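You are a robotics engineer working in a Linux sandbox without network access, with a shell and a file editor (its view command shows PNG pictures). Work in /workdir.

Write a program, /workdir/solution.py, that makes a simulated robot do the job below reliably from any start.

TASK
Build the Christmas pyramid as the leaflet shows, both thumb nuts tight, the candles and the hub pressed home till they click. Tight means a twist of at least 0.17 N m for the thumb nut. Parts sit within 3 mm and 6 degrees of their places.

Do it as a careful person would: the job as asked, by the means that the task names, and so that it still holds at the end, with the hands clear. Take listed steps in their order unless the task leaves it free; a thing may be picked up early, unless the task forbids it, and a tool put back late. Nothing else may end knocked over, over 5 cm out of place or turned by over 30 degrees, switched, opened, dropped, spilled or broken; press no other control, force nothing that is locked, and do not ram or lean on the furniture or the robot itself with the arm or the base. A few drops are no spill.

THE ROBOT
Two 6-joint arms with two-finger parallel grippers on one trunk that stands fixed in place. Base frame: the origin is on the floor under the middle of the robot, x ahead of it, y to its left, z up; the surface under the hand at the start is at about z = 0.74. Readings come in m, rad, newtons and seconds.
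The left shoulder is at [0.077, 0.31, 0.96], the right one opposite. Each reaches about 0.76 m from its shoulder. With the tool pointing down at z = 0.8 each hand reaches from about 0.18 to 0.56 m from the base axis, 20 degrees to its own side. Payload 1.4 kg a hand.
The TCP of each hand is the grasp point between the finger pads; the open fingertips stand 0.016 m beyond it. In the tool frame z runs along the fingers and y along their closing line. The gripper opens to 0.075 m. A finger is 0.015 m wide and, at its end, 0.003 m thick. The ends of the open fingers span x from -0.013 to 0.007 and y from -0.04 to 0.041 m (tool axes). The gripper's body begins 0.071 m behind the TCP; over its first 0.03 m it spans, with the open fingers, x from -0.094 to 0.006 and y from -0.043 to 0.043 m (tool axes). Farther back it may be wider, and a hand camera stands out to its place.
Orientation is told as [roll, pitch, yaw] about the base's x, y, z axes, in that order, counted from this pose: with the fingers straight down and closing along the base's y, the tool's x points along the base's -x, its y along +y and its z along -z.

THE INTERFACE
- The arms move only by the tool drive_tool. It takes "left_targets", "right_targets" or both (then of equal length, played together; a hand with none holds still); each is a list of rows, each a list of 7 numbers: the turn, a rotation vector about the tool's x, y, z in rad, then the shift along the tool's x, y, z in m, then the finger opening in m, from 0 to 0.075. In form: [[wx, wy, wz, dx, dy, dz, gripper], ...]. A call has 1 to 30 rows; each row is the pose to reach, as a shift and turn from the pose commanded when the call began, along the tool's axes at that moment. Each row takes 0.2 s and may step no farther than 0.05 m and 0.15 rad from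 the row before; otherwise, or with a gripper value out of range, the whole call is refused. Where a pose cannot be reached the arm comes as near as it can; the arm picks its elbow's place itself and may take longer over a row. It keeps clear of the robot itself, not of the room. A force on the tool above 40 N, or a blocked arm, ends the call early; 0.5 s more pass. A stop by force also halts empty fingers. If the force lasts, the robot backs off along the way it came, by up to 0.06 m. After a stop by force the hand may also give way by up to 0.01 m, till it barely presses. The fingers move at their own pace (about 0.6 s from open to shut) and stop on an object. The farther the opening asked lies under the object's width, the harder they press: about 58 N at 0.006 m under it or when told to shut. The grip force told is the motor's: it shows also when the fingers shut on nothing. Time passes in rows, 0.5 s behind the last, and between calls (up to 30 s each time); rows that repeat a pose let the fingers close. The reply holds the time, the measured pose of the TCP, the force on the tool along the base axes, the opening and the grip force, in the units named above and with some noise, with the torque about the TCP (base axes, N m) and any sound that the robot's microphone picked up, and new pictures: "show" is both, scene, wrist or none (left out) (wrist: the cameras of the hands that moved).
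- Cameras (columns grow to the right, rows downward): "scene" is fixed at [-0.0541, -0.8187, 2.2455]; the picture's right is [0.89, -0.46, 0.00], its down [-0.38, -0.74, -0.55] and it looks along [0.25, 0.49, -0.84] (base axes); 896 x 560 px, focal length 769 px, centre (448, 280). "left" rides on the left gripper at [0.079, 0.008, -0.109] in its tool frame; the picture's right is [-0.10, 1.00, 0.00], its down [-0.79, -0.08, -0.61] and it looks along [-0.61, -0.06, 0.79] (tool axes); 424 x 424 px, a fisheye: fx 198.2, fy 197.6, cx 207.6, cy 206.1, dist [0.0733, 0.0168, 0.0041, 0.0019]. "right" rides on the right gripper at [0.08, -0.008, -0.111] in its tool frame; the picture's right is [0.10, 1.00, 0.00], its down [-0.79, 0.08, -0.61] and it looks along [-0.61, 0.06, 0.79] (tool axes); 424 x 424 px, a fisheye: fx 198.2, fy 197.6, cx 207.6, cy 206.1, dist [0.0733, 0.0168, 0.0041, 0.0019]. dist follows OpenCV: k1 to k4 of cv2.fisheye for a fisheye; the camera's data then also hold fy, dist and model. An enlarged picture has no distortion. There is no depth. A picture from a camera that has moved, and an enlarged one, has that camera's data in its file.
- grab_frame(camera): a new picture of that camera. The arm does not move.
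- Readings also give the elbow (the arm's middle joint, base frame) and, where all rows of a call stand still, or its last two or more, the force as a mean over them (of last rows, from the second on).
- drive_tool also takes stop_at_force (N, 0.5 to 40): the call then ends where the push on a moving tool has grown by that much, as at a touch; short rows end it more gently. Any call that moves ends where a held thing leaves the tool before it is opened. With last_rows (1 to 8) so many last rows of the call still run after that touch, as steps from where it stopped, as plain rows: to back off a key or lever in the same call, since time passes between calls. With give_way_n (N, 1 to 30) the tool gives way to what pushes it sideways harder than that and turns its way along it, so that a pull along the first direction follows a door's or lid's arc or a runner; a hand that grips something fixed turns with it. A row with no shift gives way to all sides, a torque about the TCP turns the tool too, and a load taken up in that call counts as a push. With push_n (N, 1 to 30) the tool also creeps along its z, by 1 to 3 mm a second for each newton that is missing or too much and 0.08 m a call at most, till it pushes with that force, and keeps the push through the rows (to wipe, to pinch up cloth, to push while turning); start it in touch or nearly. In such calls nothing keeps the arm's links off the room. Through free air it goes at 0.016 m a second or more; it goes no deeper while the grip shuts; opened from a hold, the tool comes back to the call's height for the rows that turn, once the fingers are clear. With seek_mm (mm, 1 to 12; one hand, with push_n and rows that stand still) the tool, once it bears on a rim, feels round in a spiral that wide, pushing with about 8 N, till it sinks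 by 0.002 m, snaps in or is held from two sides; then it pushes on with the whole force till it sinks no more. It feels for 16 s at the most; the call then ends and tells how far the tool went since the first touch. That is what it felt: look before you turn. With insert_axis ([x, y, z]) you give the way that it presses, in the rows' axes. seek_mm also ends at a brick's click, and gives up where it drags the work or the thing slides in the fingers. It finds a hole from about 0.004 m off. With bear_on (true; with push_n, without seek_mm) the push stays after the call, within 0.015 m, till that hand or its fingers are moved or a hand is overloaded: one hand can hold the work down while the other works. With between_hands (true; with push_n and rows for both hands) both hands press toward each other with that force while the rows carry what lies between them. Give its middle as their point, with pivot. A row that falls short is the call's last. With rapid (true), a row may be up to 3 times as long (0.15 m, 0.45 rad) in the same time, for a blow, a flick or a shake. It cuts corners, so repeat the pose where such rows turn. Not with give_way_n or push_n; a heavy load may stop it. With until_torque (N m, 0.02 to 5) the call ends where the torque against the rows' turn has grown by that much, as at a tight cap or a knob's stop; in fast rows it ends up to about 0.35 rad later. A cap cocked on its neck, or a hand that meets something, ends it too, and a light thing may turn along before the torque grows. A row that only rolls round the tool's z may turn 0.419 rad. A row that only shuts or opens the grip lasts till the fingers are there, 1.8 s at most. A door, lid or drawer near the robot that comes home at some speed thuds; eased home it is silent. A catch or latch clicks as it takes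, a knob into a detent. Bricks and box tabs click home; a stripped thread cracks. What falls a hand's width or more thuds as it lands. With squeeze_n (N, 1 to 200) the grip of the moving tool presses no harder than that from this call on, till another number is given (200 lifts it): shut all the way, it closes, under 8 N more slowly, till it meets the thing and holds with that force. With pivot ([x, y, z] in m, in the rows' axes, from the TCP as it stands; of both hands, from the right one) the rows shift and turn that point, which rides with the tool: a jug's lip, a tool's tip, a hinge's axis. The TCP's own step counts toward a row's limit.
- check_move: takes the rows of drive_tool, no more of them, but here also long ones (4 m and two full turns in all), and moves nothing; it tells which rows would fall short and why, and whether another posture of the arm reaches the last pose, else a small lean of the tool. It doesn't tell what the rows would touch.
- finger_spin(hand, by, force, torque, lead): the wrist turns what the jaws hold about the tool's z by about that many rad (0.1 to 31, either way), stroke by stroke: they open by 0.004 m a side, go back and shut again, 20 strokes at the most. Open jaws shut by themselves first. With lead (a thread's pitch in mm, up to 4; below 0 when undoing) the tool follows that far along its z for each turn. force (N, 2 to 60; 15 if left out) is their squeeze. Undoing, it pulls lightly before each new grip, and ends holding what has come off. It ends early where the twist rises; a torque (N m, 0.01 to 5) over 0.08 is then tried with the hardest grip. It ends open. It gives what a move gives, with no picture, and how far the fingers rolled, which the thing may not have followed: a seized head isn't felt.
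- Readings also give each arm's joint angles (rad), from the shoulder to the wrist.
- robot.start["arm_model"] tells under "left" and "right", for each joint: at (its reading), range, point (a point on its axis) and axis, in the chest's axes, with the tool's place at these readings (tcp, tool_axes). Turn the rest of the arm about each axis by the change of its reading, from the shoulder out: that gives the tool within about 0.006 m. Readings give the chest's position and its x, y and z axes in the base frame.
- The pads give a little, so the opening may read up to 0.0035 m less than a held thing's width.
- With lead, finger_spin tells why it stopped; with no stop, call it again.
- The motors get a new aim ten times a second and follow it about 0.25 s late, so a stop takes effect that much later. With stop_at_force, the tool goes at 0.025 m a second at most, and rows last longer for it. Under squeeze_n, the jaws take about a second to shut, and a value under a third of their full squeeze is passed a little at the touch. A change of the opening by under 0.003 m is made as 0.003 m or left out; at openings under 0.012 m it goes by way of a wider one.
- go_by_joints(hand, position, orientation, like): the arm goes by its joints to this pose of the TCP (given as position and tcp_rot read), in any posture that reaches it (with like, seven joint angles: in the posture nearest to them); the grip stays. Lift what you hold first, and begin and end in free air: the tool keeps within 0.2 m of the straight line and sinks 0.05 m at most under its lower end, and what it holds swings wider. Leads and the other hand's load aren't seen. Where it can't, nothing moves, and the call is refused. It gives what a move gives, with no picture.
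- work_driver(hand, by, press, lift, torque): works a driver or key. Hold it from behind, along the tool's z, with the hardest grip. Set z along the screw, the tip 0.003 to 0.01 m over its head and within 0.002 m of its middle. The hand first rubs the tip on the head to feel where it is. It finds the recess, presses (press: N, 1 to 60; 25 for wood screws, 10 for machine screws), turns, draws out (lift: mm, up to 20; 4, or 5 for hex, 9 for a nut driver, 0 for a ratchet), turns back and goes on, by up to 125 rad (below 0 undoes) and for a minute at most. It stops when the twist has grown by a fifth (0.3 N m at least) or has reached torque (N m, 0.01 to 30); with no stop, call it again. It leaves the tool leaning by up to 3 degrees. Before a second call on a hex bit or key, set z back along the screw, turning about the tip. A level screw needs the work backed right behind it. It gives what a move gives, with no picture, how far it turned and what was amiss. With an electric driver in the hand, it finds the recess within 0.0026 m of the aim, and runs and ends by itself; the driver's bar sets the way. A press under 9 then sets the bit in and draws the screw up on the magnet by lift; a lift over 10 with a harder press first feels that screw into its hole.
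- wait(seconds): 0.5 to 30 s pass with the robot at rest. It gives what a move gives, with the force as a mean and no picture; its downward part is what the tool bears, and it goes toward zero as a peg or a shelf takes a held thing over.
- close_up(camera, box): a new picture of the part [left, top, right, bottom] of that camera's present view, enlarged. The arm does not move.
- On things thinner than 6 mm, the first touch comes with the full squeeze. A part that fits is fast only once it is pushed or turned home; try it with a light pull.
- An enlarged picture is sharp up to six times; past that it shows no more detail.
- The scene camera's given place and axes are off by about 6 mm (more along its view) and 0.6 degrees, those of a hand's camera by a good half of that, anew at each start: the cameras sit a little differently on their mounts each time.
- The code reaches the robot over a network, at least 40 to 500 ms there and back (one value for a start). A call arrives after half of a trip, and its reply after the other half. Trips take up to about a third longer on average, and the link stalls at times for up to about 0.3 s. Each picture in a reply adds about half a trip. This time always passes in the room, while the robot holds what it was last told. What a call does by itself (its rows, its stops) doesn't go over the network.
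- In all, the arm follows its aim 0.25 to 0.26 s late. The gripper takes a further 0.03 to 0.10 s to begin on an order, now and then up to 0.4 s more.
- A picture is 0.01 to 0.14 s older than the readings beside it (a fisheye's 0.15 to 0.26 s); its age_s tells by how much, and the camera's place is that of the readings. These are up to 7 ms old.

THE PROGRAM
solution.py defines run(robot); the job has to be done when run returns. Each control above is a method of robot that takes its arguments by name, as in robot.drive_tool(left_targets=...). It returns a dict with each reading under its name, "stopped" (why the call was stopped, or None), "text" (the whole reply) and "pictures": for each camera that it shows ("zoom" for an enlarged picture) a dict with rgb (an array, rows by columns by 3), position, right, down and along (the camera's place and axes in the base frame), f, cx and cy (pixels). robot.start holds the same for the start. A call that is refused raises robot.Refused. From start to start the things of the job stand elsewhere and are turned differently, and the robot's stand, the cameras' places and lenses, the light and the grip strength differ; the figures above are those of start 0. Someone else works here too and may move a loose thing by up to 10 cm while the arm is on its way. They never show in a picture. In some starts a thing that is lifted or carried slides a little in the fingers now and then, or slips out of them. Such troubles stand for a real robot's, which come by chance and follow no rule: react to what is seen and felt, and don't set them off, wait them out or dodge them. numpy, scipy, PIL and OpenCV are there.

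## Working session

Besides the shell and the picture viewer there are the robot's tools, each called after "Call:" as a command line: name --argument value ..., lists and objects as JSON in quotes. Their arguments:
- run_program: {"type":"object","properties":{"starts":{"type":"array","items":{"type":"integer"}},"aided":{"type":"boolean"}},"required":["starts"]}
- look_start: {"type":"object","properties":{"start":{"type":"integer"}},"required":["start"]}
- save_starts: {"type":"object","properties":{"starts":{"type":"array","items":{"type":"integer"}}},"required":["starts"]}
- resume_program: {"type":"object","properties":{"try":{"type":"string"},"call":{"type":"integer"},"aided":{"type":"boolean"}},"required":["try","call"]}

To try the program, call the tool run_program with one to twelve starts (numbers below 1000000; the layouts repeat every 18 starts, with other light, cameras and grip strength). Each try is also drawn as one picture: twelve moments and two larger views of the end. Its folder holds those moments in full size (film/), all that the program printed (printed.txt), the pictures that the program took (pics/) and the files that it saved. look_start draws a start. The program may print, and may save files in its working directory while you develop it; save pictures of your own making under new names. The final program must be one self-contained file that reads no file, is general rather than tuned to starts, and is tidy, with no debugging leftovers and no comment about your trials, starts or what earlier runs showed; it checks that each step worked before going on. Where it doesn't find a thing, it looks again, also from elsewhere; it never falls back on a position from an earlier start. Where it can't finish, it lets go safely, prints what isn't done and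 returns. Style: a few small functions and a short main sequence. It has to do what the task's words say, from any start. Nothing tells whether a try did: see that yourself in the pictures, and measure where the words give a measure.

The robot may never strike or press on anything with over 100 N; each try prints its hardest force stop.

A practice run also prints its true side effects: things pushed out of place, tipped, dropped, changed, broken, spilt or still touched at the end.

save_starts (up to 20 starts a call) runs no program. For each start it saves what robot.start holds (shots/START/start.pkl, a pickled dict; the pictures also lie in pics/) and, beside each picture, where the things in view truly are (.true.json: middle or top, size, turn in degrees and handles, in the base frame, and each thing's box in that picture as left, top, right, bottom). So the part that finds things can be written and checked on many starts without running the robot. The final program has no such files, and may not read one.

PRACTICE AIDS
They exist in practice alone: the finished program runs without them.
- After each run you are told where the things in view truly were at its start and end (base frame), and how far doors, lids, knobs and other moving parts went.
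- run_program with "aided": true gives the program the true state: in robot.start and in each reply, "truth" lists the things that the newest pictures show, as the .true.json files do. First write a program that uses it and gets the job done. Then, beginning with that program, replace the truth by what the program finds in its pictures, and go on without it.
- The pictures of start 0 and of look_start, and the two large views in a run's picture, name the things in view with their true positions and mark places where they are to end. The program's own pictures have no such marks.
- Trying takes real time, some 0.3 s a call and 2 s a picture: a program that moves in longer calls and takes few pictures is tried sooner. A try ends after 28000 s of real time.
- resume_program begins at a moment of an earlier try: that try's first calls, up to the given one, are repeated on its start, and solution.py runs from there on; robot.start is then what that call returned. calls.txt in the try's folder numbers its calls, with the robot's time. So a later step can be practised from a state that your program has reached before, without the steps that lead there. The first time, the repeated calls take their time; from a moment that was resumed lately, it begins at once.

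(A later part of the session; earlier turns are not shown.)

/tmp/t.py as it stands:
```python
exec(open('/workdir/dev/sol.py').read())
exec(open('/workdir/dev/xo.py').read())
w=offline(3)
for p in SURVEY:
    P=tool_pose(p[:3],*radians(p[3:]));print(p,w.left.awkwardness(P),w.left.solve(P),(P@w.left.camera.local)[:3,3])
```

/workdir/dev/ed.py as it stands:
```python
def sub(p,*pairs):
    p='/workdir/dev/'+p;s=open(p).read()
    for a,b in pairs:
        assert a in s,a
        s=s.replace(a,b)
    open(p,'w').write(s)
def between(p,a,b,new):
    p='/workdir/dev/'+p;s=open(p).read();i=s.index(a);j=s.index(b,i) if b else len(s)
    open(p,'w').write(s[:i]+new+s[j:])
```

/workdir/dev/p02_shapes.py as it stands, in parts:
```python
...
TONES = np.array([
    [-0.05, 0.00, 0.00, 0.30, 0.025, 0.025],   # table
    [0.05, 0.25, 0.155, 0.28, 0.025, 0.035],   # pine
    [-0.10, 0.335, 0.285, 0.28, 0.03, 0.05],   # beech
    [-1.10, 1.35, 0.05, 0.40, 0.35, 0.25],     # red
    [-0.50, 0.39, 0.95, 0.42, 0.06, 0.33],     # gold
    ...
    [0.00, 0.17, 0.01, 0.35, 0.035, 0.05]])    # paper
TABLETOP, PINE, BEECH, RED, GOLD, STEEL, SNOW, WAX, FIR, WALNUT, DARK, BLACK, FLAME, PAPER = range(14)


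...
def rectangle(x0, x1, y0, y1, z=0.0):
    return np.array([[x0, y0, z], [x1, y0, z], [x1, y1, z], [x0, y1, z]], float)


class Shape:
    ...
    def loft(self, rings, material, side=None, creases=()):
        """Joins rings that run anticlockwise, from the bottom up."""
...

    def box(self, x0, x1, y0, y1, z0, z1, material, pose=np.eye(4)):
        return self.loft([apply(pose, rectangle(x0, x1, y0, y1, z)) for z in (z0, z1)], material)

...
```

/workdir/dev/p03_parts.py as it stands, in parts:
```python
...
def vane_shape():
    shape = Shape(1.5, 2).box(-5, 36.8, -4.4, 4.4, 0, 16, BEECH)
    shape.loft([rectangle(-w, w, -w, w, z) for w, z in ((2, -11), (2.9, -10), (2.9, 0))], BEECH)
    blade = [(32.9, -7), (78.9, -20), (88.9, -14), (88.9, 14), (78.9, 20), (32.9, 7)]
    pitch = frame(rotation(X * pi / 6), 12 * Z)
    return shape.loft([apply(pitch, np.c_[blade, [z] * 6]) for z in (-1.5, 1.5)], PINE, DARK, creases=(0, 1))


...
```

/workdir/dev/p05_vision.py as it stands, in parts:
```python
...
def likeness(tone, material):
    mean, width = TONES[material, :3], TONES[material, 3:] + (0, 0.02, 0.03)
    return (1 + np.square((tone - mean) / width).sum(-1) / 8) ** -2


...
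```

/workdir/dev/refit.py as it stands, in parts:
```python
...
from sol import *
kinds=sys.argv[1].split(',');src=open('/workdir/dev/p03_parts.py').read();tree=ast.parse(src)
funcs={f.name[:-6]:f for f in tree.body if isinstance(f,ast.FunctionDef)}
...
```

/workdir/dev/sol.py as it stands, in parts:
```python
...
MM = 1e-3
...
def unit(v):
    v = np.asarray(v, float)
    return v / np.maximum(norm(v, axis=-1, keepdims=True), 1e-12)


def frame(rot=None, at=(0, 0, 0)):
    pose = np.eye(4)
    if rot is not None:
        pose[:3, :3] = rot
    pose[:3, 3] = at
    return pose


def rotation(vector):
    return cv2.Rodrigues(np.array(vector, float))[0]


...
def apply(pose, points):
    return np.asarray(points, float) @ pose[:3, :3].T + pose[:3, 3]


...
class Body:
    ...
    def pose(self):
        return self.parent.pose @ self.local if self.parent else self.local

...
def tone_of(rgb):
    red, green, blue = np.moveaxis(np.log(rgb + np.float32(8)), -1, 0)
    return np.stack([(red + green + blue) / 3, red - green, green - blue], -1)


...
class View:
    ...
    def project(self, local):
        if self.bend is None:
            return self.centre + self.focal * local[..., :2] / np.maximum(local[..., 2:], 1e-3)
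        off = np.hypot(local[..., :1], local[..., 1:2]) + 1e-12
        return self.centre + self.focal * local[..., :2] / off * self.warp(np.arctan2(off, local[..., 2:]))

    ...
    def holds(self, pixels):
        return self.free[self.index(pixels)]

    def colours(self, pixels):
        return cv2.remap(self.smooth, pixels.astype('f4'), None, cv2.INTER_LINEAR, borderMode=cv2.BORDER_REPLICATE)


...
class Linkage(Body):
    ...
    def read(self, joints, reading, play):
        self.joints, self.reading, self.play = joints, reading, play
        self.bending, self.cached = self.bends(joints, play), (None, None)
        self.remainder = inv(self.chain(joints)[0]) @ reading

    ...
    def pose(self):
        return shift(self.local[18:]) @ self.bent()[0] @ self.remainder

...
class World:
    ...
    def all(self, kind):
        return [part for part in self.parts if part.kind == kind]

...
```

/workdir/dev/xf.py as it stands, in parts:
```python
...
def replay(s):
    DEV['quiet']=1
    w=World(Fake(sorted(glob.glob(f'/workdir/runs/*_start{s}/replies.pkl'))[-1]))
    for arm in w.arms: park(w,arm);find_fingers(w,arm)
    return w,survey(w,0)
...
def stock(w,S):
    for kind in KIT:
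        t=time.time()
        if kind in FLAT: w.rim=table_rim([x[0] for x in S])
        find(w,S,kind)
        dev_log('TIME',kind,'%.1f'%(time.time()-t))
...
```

```bash
cd /workdir/dev; cat devtools.py xo.py xf.py build.py; ls /tmp/f; cat /tmp/f/all.sh /tmp/f/t.py
```

```text
# ======== dev tools
import pickle,time,json
np.set_printoptions(precision=2,suppress=True,linewidth=170)
KIND={'pyramid base':'base','turntable':'turntable','column':'column','battery candle':'candle','cross bar':'bar','thumb nut':'nut','vane hub':'hub','vane':'vane'}
def dev_truth(s):
    T={}
    for c in['scene','left','right']:
        for t in json.load(open(f'/workdir/shots/{s%18}/pics/000_{c}.true.json'))['things']: T[(t['name'],tuple(t['centre']))]=t
    return list(T.values())
def dev_poses(s):
    T=dev_truth(s);out=[]
    for t in T:
        if t['tilt']==0 and t['name'] in KIND:
            k=KIND[t['name']];R=rotation(Z*radians(t['yaw']+30*(k=='turntable')+90*(k=='base')));P=frame(R,t['centre']-R@SHAPES[k].middle)
            if k=='vane': P[2,3]=.756
            out.append((k,P))
    col=sorted([t for t in T if t['name']=='column'],key=lambda t:t['centre'][0]);R=rotation(Z*radians(col[0]['yaw']+90))
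    out.append(('board',frame(R,np.r_[col[0]['centre'][:2],.74]-R@[.042,-.06,0])))
    V=[t for t in T if t['name']=='vane'];yaws=[t['yaw'] for t in V];y=max(yaws,key=yaws.count);R=rotation(Z*radians(y+90))
    P=np.array([t['centre'] for t in V if t['yaw']==y])@R;out.append(('board',frame(R,R@np.array([P[:,0].max()-.030,P[:,1].min()+.051,.74]))))
    return out
def dev_draw(view,solids,shown=None,z=1):
    im=cv2.resize(view.rgb,None,fx=z,fy=z,interpolation=cv2.INTER_CUBIC).copy()
    for sh,p in (solids if shown is None else shown):
        for u in Outline(view,sh,p,solids).pixels: cv2.circle(im,tuple(int(v) for v in np.round(((u+.5)*z-.5)*16)),13,(0,0,255),-1,cv2.LINE_AA,4)
    return im[...,::-1]
def dev_fmt(p):
    t=twist_of(p);return '(%.1f %.1f %.1f mm | %.1f %.1f %.1f deg)'%(*t[3:]*1000,*degrees(t[:3]))
DEV=dict(t=0,n=0,fits=[],f=None,call=0)
def dev_log(*a):
    if DEV['f'] is None: DEV['f']=open('dev.log','w')
    print('%.0f'%DEV['t'],*a,file=DEV['f'],flush=True)
def dev_call(arm,poses,options,r):
    DEV['t']=r['t'];P=tool_pose(r[arm.name+'_position'],*r[arm.name+'_tcp_rot'])
    extra=[l for l in r['text'].split('\n') if not l.startswith(('t:','left_','right_','chest','left joints','right joints'))]
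    DEV.get('quiet') or dev_log('  drive',arm.name[0],len(poses),{k:(np.round(v,2).tolist()) for k,v in options.items()} or '','at',P[:3,3]*1000,'aim-at',(poses[-1]-P)[:3,3]*1000,'F',r[arm.name+'_force'],'w %.1f'%(r[arm.name+'_gripper_width']*1000),r[arm.name+'_gripper_force'],*(['OTHER',np.array(r[o+'_position'])*1000,r[o+'_force']] if DEV.get('both') and (o:='left' if arm.name=='right' else 'right') else []),r['stopped'] or '',*extra)
def dev_fit(w,f):
    if f.count:
        cam=f.outline.view.camera
        old=f.part.pose,cam.pose;w.belief.step(f.before,f.change);now=f.part.pose,cam.pose;w.belief.step(f.before,0*f.change)
        d=inv(inv(old[1])@old[0])@inv(now[1])@now[0]
        DEV['fits'].append('%s %.2f/%d s%.1f d%.1f/%.1f'%(f.part.kind[:4],f.share,f.count,f.surprise,norm(d[:3,3])*1000,degrees(norm(rotvec(d)))))
def dev_views(w,view,parts,found):
    S=w.solids();DEV['n']+=1
    cv2.imwrite('v%03d.jpg'%DEV['n'],dev_draw(view,S,[p.solid for p in parts]),[1,88]);dev_log('see v%03d'%DEV['n'],' | '.join(DEV['fits']));DEV['fits']=[]
    with open('views.pkl','ab') as f:
        pickle.dump(dict(n=DEV['n'],png=cv2.imencode('.png',view.rgb)[1],focal=view.focal,centre=view.centre,bend=view.bend,white=view.white,cam=view.camera.pose,
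            parts=[(p.kind,p.pose,p in found) for p in w.known()],hands=[(a.side,a.pose,[g.pose for g in a.fingers]) for a in w.arms]),f)
def dev_start(): return int(os.getcwd().split('start')[-1].split('_')[0])
def dev_seed(w,s):
    for k,P in dev_poses(s):
        p=[p for p in w.all(k) if not p.known][0];p.known=True
        p.put(P,spread((.02,.02,1) if k in('board','base') else (.7,.7,1),(1,1,.1 if k in('board','base') else .5)))
class Counter:
    def __init__(s,robot): s.robot=robot;s.start=robot.start;s.Refused=robot.Refused
    def __getattr__(s,k):
        if k.startswith('__'): raise AttributeError(k)
        f=getattr(s.robot,k)
        def g(**a):
            r=f(**a);DEV['call']+=1
            if 'truth' in r and r['truth']: DEV['truth']=r['truth']
            return r
        return g
def dev_save(w,tag=''):
    import copy
    rb=w.robot;w.robot=w.left.robot=w.right.robot=None
    sh=[(p,p.shape) for p in w.parts]
    for p,_ in sh: p.shape=None
    def enc(o): return (type(o).__name__,id(o))
    import io
    class P(pickle.Pickler):
        def reducer_override(s,o):
            if isinstance(o,type) and globals().get(o.__name__) is o and o.__module__==__name__: return (eval,("__import__('builtins').DEVG[%r]"%o.__name__,))
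            return NotImplemented
    P(open('w%04d.pkl'%DEV['call'],'wb')).dump((w,DEV['call'],DEV['n']))
    for p,s in sh: p.shape=s
    w.robot=w.left.robot=w.right.robot=rb;dev_log('SAVED call',DEV['call'],tag)
def dev_load(path,robot):
    import builtins;builtins.DEVG=globals()
    w,DEV['call'],DEV['n']=pickle.load(open(path,'rb'))
    for p in w.parts: p.shape=SHAPES[p.kind]
    w.robot=w.left.robot=w.right.robot=robot;w.left.twin,w.right.twin=w.right,w.left;w.left.clicked=w.right.clicked=False;return w
exec(open('/workdir/dev/x4.py').read().split('def run')[0])
def offline(s):
    class R: pass
    r=R();r.start=pickle.load(open(f'/workdir/shots/{s}/start.pkl','rb'));w=World(r);dev_seed(w,s);return w
def base_step(w):
    return Step(w,'base',Body(w.belief,np.eye(4),np.zeros(6)),[clear_spot(w)],0)
exec(open('/workdir/dev/sol.py').read().split('\ndef run(')[0])
import glob
class Fake:
    def __init__(s,path): s.start,s.log=pickle.load(open(path,'rb'));s.i=0;s.log+=[[e for e in s.log if 'right_targets' in e[1]][0]]*3
    def __getattr__(s,k):
        def f(**a):
            while s.log[s.i][0]!=k: s.i+=1
            s.i+=1;return s.log[s.i-1][2]
        return f
def replay(s):
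    DEV['quiet']=1
    w=World(Fake(sorted(glob.glob(f'/workdir/runs/*_start{s}/replies.pkl'))[-1]))
    for arm in w.arms: park(w,arm);find_fingers(w,arm)
    return w,survey(w,0)
def compare(w,s):
    T=[t for t in dev_truth(s) if t['name'] in KIND];out=[]
    P=[p for p in w.known() if p.kind in KIND.values()]
    for t in T:
        c=[p for p in P if p.kind==KIND[t['name']]]
        if not c: out.append('%s MISSING'%t['name']);continue
        p=min(c,key=lambda p:norm(p.middle-t['centre']));d=(p.middle-t['centre'])*1000
        out.append((p.kind,d,degrees(np.arccos(np.clip(p.pose[2,2],-1,1))),t['tilt'],degrees(np.arctan2(p.pose[1,0],p.pose[0,0])),t['yaw']))
    return out
def sheet(w,stations,idx,name='/tmp/m.png',cols=4):
    V=[v for s in stations for v in s];S=[p.solid for p in w.known()]
    ims=[dev_draw(V[i],S) for i in idx];cv2.imwrite(name,np.vstack([np.hstack(ims[k:k+cols]) for k in range(0,len(ims),cols)]))
def stock(w,S):
    for kind in KIT:
        t=time.time()
        if kind in FLAT: w.rim=table_rim([x[0] for x in S])
        find(w,S,kind)
        dev_log('TIME',kind,'%.1f'%(time.time()-t))
def report(w,s):
    T=[t for t in dev_truth(s) if t['name'] in KIND];A=[];B=[]
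    for t in T:
        c=[p for p in w.known() if p.kind==KIND[t['name']]]
        if c:
            p=min(c,key=lambda p:norm(p.middle-t['centre']))
            if norm(p.middle-t['centre'])<.03 and t['tilt']==0: A.append(t['centre']);B.append(p.middle)
    A,B=np.array(A),np.array(B);a,b=(A-A.mean(0))@(1,1j,0),(B-B.mean(0))@(1,1j,0);G=shift(A.mean(0)*(1,1,0))@turn(Z*np.angle((a*b.conj()).sum()))@shift(-B.mean(0)*(1,1,0));out=[];E=[]
    for t in T:
        c=[p for p in w.known() if p.kind==KIND[t['name']]]
        if not c: out.append('%s MISSING'%t['name']);continue
        p=min(c,key=lambda p:norm(apply(G,p.middle)-t['centre']));d=(apply(G,p.middle)-t['centre'])*1000;P=G@p.pose
        tilt=degrees(np.arccos(np.clip(P[2,2],-1,1)));yaw=degrees(np.arctan2(P[1,0],P[0,0]))
        if p.kind in('bar','column'): tilt=min(tilt,180-tilt)
        per=dict(vane=360,bar=180,hub=60,turntable=120,base=180).get(p.kind,1);dy=(yaw-t['yaw']-dict(base=90,turntable=30).get(p.kind,0)+per/2)%per-per/2
        E.append(norm(d))
        if norm(d)>4 or abs(tilt-t['tilt'])>4 or abs(dy)>5: out.append('%s %s d %s tilt %.0f/%.0f dyaw %.0f'%(p.kind,np.array(t['centre'][:2])*1000,d.round(0),tilt,t['tilt'],dy))
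    print('start',s,'median %.1f'%np.median(E),'unknown',[p.kind for p in w.parts if not p.known],*['\n    '+o for o in out],flush=True)
import glob,sys,re
src=''.join(open(f).read() for f in sorted(glob.glob('/workdir/dev/p[0-9][0-9]_*.py')))
if 'final' in sys.argv:
    src=''.join(l for l in src.splitlines(True) if not l.rstrip().endswith('#DEV'))
else:
    src+=open('/workdir/dev/devtools.py').read()
    for a in sys.argv[1:]: src+='\n'+open(f'/workdir/dev/{a}').read()
open('/workdir/dev/sol.py','w').write(src)
A
B
a.txt
all.sh
b.txt
c.py
c2.py
c3.py
c4.py
c5.py
dev.log
l.py
t.py
u.py
v.py
v001.jpg
v002.jpg
v003.jpg
v004.jpg
v005.jpg
v006.jpg
v007.jpg
v008.jpg
v009.jpg
v010.jpg
v011.jpg
v012.jpg
v013.jpg
v014.jpg
v015.jpg
v016.jpg
v017.jpg
v018.jpg
v019.jpg
v020.jpg
v021.jpg
v022.jpg
v023.jpg
v024.jpg
v025.jpg
v026.jpg
v027.jpg
v028.jpg
v029.jpg
v030.jpg
v031.jpg
v032.jpg
v033.jpg
v034.jpg
v035.jpg
v036.jpg
v037.jpg
v038.jpg
v039.jpg
v040.jpg
v041.jpg
v042.jpg
v043.jpg
v044.jpg
v045.jpg
v046.jpg
v047.jpg
v048.jpg
v049.jpg
v050.jpg
v051.jpg
v052.jpg
v053.jpg
v054.jpg
v055.jpg
v056.jpg
v057.jpg
v058.jpg
v059.jpg
v060.jpg
v061.jpg
v062.jpg
v063.jpg
v064.jpg
v065.jpg
v066.jpg
v067.jpg
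v068.jpg
v069.jpg
v070.jpg
v071.jpg
v072.jpg
views.pkl
mkdir -p A B; (cd A; python3 ../$1 0 1 2 21 4 5 6 7 8 > ../a.txt 2>&1) & (cd B; python3 ../$1 9 28 11 12 13 14 15 16 17 > ../b.txt 2>&1); wait; cat a.txt b.txt
exec(open('/workdir/dev/xf.py').read())
import sys
for s in map(int,sys.argv[1:]):
    t=time.time();w,S=replay(s);dev_log('START',s);stock(w,S);report(w,s)
print(time.time()-t)
sheet(w,S,[0,6,7,8,18,24,25,26,27,28,29,30])
```

```bash
cd /workdir/dev; python3 build.py; cd /tmp/f; cat v.py; cat u.py
```

```text
exec(open('/workdir/dev/xf.py').read())
import sys
w,S=replay(int(sys.argv[1]))
V=[s[0].rgb[...,::-1] for s in S]
cv2.imwrite('/tmp/m.png',np.vstack([np.hstack(V[k:k+4]) for k in range(0,12,4)]))
V=[v.rgb[...,::-1] for s in S[6:] for v in s[1:]]
print(V[0].shape)
cv2.imwrite('/tmp/m2.png',np.vstack([np.hstack(V[k:k+4]) for k in range(0,12,4)]))
exec(open('/workdir/dev/xf.py').read())
w,S=replay(28);stock(w,S);report(w,28);V=[v for s in S for v in s]
P=sorted(w.all('vane'),key=lambda p:p.pose[2,2]);ims=[]
for p in P[:2]:
    print(p.middle,dev_fmt(inv(frame(rotation(Z*np.arctan2(p.pose[1,0],p.pose[0,0])),(0,0,.756)))@p.pose));row=[]
    for v in sorted(V,key=lambda v:-sharpness(v,p.cloud[::20]))[:4]:
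        c=v.project(apply(inv(v.camera.pose),p.middle));im=dev_draw(v,w.solids(),[p.solid],2)
        row.append(cv2.getRectSubPix(np.ascontiguousarray(im),(440,440),tuple(map(float,2*c))))
    ims.append(np.hstack(row))
cv2.imwrite('/tmp/m.png',np.vstack(ims))
```

```bash
cd /workdir/dev; export PYTHONPATH=$PYTHONPATH:/workdir/dev; python3 - <<'E'
from ed import *
sub('p02_shapes.py',("    def box(self, x0, x1, y0, y1, z0, z1, material, pose=np.eye(4)):\n        return self.loft([apply(pose, rectangle(x0, x1, y0, y1, z)) for z in (z0, z1)], material)",
"    def box(self, x0, x1, y0, y1, z0, z1, material, pose=np.eye(4), creases=()):\n        return self.loft([apply(pose, rectangle(x0, x1, y0, y1, z)) for z in (z0, z1)], material, creases=creases)"))
sub('p03_parts.py',("box(-5, 36.8, -4.4, 4.4, 0, 16, BEECH)","box(-5, 36.8, -4.4, 4.4, 0, 16, BEECH, creases=(1,))"))
E
python3 build.py; cd /tmp/f; time python3 u.py
```

```text
start 28 median 1.4 unknown [] 
    vane [ 430. -171.] d [-2. -1. -0.] tilt 9/0 dyaw 1 
    vane [ 432. -273.] d [-0. -1. -1.] tilt 5/0 dyaw 1 
    vane [ 497. -169.] d [ 0. -1. -1.] tilt 6/0 dyaw 1 
    vane [ 500. -271.] d [-0. -2. -1.] tilt 7/0 dyaw 1
[ 0.43 -0.17  0.76] (144.4 418.7 -0.2 mm | -9.3 0.0 0.0 deg)
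[ 0.5  -0.27  0.76] (246.7 487.0 -0.3 mm | -6.9 0.5 0.0 deg)
real	0m22.142s
user	0m21.740s
sys	0m0.344s
```

View /tmp/m.png

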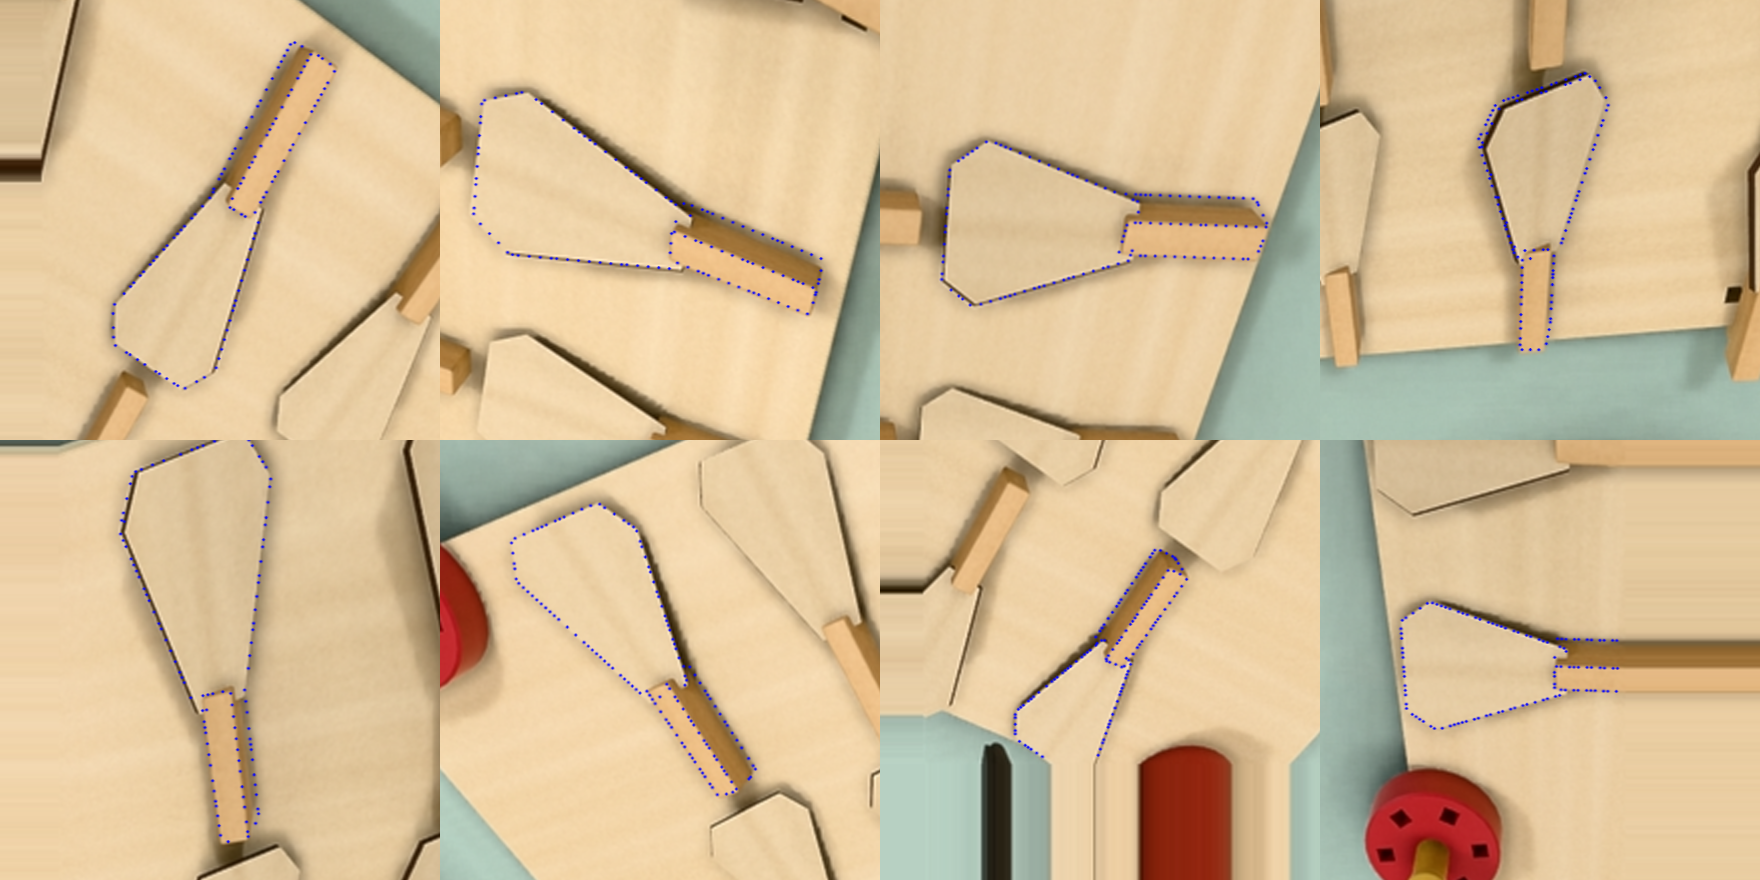

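```bash
cd /tmp/f; cat > w.py <<'E'
exec(open('/workdir/dev/xf.py').read())
import sys
rows=[]
for s in (28,0,5,12):
    w,S=replay(s);stock(w,S);V=[v for x in S for v in x[1:]]
    for p in w.all('vane'):
        if p.pose[2,2]<.97: continue
        P=frame(rotation(Z*np.arctan2(p.pose[1,0],p.pose[0,0])),apply(p.pose,(0,0,.016))-.016*Z)
        for v in V:
            eye=apply(inv(P),v.camera.pose[:3,3]);d=unit(eye-(.015,0,.008))
            for name,pts,n in [('top',[(x,0,16) for x in(3,10,20,28)],Z),('+y',[(x,4.4,9) for x in(3,10,20,28)],Y),('-y',[(x,-4.4,9) for x in(3,10,20,28)],-Y),('blade',[(x,0,13.7) for x in(50,60,70,80)],Z),('sh+',[(x,5.8,0) for x in(3,10,20,28)],Y),('sh-',[(x,-5.8,0) for x in(3,10,20,28)],-Y)]:
                if d@n>.35:
                    px=v.project(apply(inv(v.camera.pose)@P,np.array(pts)*MM))
                    if v.holds(px).all(): rows.append((s,name,*np.median(tone_of(v.colours(px[None]))[0]-v.white,0)))
pickle.dump(rows,open('rows.pkl','wb'))
for s in (28,0,5,12):
  for name in('top','+y','-y','blade','sh+','sh-'):
    a=np.array([r[2:] for r in rows if r[:2]==(s,name)])
    if len(a): print(s,name,len(a),np.percentile(a,[15,50,85],axis=0).T.ravel())
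E
time python3 w.py
```

```text
28 top 27 [0.01 0.09 0.13 0.33 0.33 0.34 0.25 0.27 0.29]
28 -y 10 [-0.44 -0.43 -0.4   0.44  0.44  0.45  0.56  0.59  0.6 ]
28 blade 28 [0.06 0.13 0.18 0.26 0.26 0.26 0.16 0.17 0.17]
28 sh- 10 [-0.35 -0.29 -0.25  0.29  0.29  0.3   0.22  0.25  0.26]
0 top 26 [-0.01  0.07  0.14  0.33  0.34  0.34  0.25  0.26  0.27]
0 -y 6 [-0.58 -0.5  -0.45  0.37  0.42  0.44  0.5   0.54  0.58]
0 blade 25 [0.05 0.14 0.19 0.25 0.26 0.26 0.16 0.17 0.17]
0 sh- 7 [-0.73 -0.38 -0.27  0.2   0.28  0.29  0.22  0.25  0.33]
5 top 30 [0.01 0.08 0.11 0.33 0.34 0.34 0.25 0.26 0.28]
5 -y 13 [-0.5  -0.46 -0.43  0.44  0.45  0.46  0.57  0.59  0.63]
5 blade 27 [0.06 0.13 0.16 0.26 0.26 0.26 0.16 0.17 0.17]
5 sh- 13 [-0.33 -0.24 -0.19  0.28  0.29  0.3   0.2   0.21  0.25]
12 top 24 [0.13 0.17 0.19 0.33 0.33 0.34 0.24 0.25 0.27]
12 +y 1 [-0.63 -0.63 -0.63  0.39  0.39  0.39  0.58  0.58  0.58]
12 -y 15 [-0.39 -0.33 -0.31  0.44  0.44  0.45  0.53  0.54  0.55]
12 blade 21 [0.23 0.25 0.28 0.25 0.25 0.26 0.14 0.15 0.16]
12 sh+ 1 [-0.45 -0.45 -0.45  0.19  0.19  0.19  0.23  0.23  0.23]
12 sh- 15 [-0.25 -0.18 -0.14  0.29  0.29  0.3   0.21  0.23  0.24]
real	1m29.855s
user	1m28.852s
sys	0m0.910s
```

```bash
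cd /workdir/dev; export PYTHONPATH=$PYTHONPATH:/workdir/dev; python3 - <<'E'
from ed import *
sub('p02_shapes.py',("    [0.05, 0.25, 0.155, 0.28, 0.025, 0.035],   # pine\n    [-0.10, 0.335, 0.285, 0.28, 0.03, 0.05],   # beech\n",
"    [0.05, 0.255, 0.165, 0.28, 0.025, 0.035],  # pine\n    [-0.15, 0.375, 0.385, 0.32, 0.03, 0.06],   # beech\n"),
("TABLETOP, PINE, BEECH, RED, GOLD, STEEL, SNOW, WAX, FIR, WALNUT, DARK, BLACK, FLAME, PAPER = range(14)\n",
"TABLETOP, PINE, BEECH, RED, GOLD, STEEL, SNOW, WAX, FIR, WALNUT, DARK, BLACK, FLAME, PAPER = range(14)\n"
"DEEPENING = np.zeros((len(TONES), 3))   # wood has a richer colour in the shade\nDEEPENING[[PINE, BEECH]] = (0, 0.07, 0.15), (0, 0.18, 0.55)\n"))
sub('p05_vision.py',("""    mean, width = TONES[material, :3], TONES[material, 3:] + (0, 0.02, 0.03)
    return (1 + np.square((tone - mean) / width).sum(-1) / 8) ** -2""",
"""    away, width = tone - TONES[material, :3], TONES[material, 3:] + (0, 0.02, 0.03)
    return (1 + np.square((away + away[..., :1] * DEEPENING[material]) / width).sum(-1) / 8) ** -2"""))
E
python3 build.py; cd /tmp/f; time bash all.sh t.py
```

```text
start 0 median 2.5 unknown [] 
    vane [ 458. -311.] d [-0. -2. -2.] tilt 4/0 dyaw -0 
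    nut [ 620. -136.] d [ 2. -1. -1.] tilt 6/90 dyaw -0
start 1 median 1.7 unknown [] 
    vane [ 417. -170.] d [-2. -1. -0.] tilt 10/0 dyaw 0
start 2 median 1.9 unknown [] 
    vane [ 485. -170.] d [-1. -1.  0.] tilt 6/0 dyaw 0
start 21 median 1.8 unknown []
start 4 median 1.4 unknown [] 
    bar [335. 380.] d [-1.  2.  0.] tilt 1/180 dyaw 0 
    vane [ 483. -158.] d [-1. -1. -0.] tilt 6/0 dyaw 0
start 5 median 1.7 unknown [] 
    vane [ 423. -195.] d [-1. -1. -0.] tilt 7/0 dyaw 1 
    hub [ 604. -326.] d [ 2. -1. -1.] tilt 29/30 dyaw -7
start 6 median 2.2 unknown ['candle'] 
    vane [ 458. -182.] d [-1. -1. -1.] tilt 7/0 dyaw 0 
    vane [533. -85.] d [-0. -1. -1.] tilt 5/0 dyaw -0 
    nut [632.   4.] d [ 2. -0. -2.] tilt 3/180 dyaw 0 
    candle [463. 390.] d [  0. -78.   0.] tilt 1/0 dyaw -0
start 7 median 1.6 unknown [] 
    vane [ 467. -170.] d [-1. -1.  0.] tilt 9/0 dyaw 0 
    vane [ 535. -170.] d [-0. -1.  0.] tilt 5/0 dyaw 0 
    nut [602. -51.] d [ 1. -0. -1.] tilt 118/90 dyaw 0
start 8 median 1.5 unknown []
15.250051021575928
start 9 median 1.7 unknown [] 
    vane [ 485. -119.] d [-0. -1. -0.] tilt 6/0 dyaw 0
start 28 median 1.4 unknown [] 
    vane [ 497. -169.] d [ 0. -1. -1.] tilt 6/0 dyaw 1 
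    vane [ 500. -271.] d [-0. -2. -0.] tilt 5/0 dyaw 1
start 11 median 2.3 unknown [] 
    vane [ 440. -224.] d [-1. -1. -1.] tilt 5/0 dyaw 0 
    vane [ 497. -332.] d [-1. -2.  0.] tilt 4/0 dyaw 0
start 12 median 1.9 unknown [] 
    vane [ 551. -254.] d [-0. -1. -0.] tilt 5/0 dyaw 1 
    vane [ 547. -356.] d [-0. -2. -1.] tilt 4/0 dyaw 0
start 13 median 2.4 unknown [] 
    hub [ 519. -417.] d [ 2. -4. -3.] tilt 1/0 dyaw -1
start 14 median 1.7 unknown [] 
    vane [ 533. -164.] d [ 1. -1.  0.] tilt 4/0 dyaw -1 
    nut [ 685. -155.] d [ 1. -1.  0.] tilt 7/180 dyaw -0
start 15 median 1.8 unknown [] 
    vane [ 485. -120.] d [-0. -1. -0.] tilt 6/0 dyaw 0
start 16 median 2.2 unknown [] 
    vane [ 454. -198.] d [-1. -2. -1.] tilt 7/0 dyaw 0 
    vane [516. -92.] d [ 0. -2. -0.] tilt 7/0 dyaw -0 
    vane [ 522. -194.] d [-0. -2. -1.] tilt 5/0 dyaw 0 
    nut [679. -63.] d [ 0. -2. -2.] tilt 6/90 dyaw 0
start 17 median 1.5 unknown [] 
    vane [ 438. -185.] d [-0. -2.  0.] tilt 5/0 dyaw 0
16.185160636901855
real	2m54.547s
user	5m39.431s
sys	0m1.233s
```

```bash
cd /tmp/f; awk '/START 6/,/START 7/' A/dev.log | grep -E "candle|nut" | cut -c1-200; awk '/START 0/,/START 1$/' A/dev.log | grep -E "vane|nut" | cut -c1-200
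```

```text
98 place nut [624.14  -2.87 753.04] [3.56 3.57 3.15 3.21] 0.68/104 0.74/148 0.74/87 0.73/44 0.75/2 0.74/4
98 ACCEPT nut 0.77 [631.41  -3.09 750.2 ]
98 place nut [531.62 -56.58 760.44] [1.19 1.27 1.15 1.48] 0.46/49 0.47/148 0.41/135 0.39/89 0.44/2 0.44/2
98 place nut [527.53 -76.39 762.17] [1.09 1.02 1.26 1.1 ] 0.42/165 0.36/140 0.38/97 0.38/69 0.44/0 0.41/0
98 place nut [ 452.93 -170.09  759.4 ] [0.53 0.58 0.53 0.47] 0.31/125 0.37/103 0.40/85 0.32/99 0.35/0 0.34/0
98 place nut [ 672.86 -154.1   745.93] [3.81 3.85 3.96 3.82] 0.74/90 0.66/158 0.64/101 0.63/97 0.66/4 0.65/5
98 ACCEPT nut 0.74 [ 670.57 -149.59  749.76]
98 TIME nut 2.5
98 place candle [386.61 161.58 745.3 ] [0.23 0.12 0.07 0.  ] 0.29/90 0.00/88 0.00/91 0.00/92 0.20/0 0.22/0
98 place candle [465.75 307.14 802.43] [0.37 0.12 0.09 0.18] 0.79/0 0.46/14 0.29/48 0.31/129 0.79/0 0.79/1
98 ACCEPT candle 0.81 [466.51 307.63 776.36]
98 place candle [372.7  121.23 748.15] [0.14 0.22 0.03 0.  ] 0.39/105 0.48/80 0.00/92 0.00/92 0.22/0 0.17/1
98 place candle [375.97  93.76 743.2 ] [ 0.28  0.06  0.06 -0.05] 0.40/93 0.34/89 0.00/91 0.15/96 0.21/0 0.16/0
98 place candle [377.74 143.24 748.13] [0.11 0.13 0.07 0.01] 0.00/88 0.13/77 0.00/88 0.18/87 0.13/0 0.26/0
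98 place candle [411.39 183.3  744.3 ] [ 0.14  0.03  0.05 -0.23] 0.21/92 0.08/91 0.15/94 0.30/172 0.23/0 0.25/1
98 place candle [388.38  68.31 747.6 ] [0.23 0.06 0.04 0.02] 0.51/79 0.03/91 0.09/90 0.12/91 0.25/0 0.03/0
98 place candle [403.3   54.08 745.4 ] [0.23 0.21 0.07 0.02] 0.47/94 0.46/69 0.00/91 0.00/87 0.27/0 0.24/0
98 place candle [464.18 194.36 748.41] [0.11 0.03 0.02 0.  ] 0.43/76 0.00/88 0.00/91 0.00/89 0.29/0 0.16/0
98 place candle [395.21 148.92 765.  ] [ 0.14  0.    0.   -0.33] 0.27/96 0.00/89 0.00/91 0.40/160 0.35/0 0.24/2
98 TIME candle 3.4
11 place nut [ 539.18 -236.38  768.06] [3.61 3.8  3.5  4.25] 0.75/90 0.78/67 0.79/85 0.71/172 0.86/2 0.86/2
11 ACCEPT nut 0.88 [ 546.39 -239.72  766.44]
11 place nut [ 626.41 -141.15  748.65] [3.36 3.02 2.85 2.84] 0.73/77 0.73/84 0.74/140 0.71/119 0.74/5 0.74/5
11 ACCEPT nut 0.76 [ 628.36 -143.03  750.41]
11 TIME nut 1.4
11 place vane [ 490.39 -144.12  757.87] [0.88 0.61 0.47 0.32] 0.66/174 0.77/1 0.46/24 0.57/128 0.77/1 0.77/1
11 ACCEPT vane 0.79 [ 480.91 -175.66  761.11]
11 place vane [ 457.46 -273.31  761.18] [0.54 0.42 0.45 0.42] 0.73/171 0.59/109 0.81/6 0.46/62 0.80/3 0.80/3
11 ACCEPT vane 0.82 [ 462.52 -317.25  760.83]
11 place vane [ 382.85 -185.45  754.44] [0.28 0.35 0.23 0.27] 0.82/0 0.73/173 0.80/2 0.73/173 0.81/0 0.80/0
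11 ACCEPT vane 0.83 [ 385.39 -220.98  761.01]
11 place vane [ 388.9  -281.91  758.68] [0.31 0.32 0.22 0.21] 0.84/0 0.79/172 0.61/168 0.57/5 0.84/0 0.85/0
11 ACCEPT vane 0.87 [ 394.86 -323.64  760.35]
11 place vane [392.88 218.15 799.32] [-0.19 -0.2  -0.24 -0.26] 0.09/108 0.08/88 0.06/75 0.11/163 0.11/0 0.11/0
11 place vane [ 448.19 -278.47  784.1 ] [0.34 0.44 0.34 0.16] 0.30/150 0.81/170 0.83/6 0.23/124 0.83/3 0.81/4
11 place vane [388.22 299.27 807.18] [-0.22 -0.25 -0.29 -0.36] 0.06/34 0.05/34 0.03/112 0.07/143 0.04/0 0.05/0
11 place vane [ 317.45 -190.42  757.3 ] [0.22 0.15 0.11 0.02] 0.80/173 0.83/0 0.72/173 0.25/129 0.82/0 0.81/0
11 ACCEPT vane 0.84 [ 317.31 -227.11  760.36]
11 place vane [ 322.93 -285.94  755.2 ] [0.16 0.11 0.13 0.08] 0.81/172 0.84/1 0.53/173 0.54/6 0.84/1 0.85/1
11 ACCEPT vane 0.87 [ 326.59 -329.96  759.83]
11 TIME vane 5.2
```

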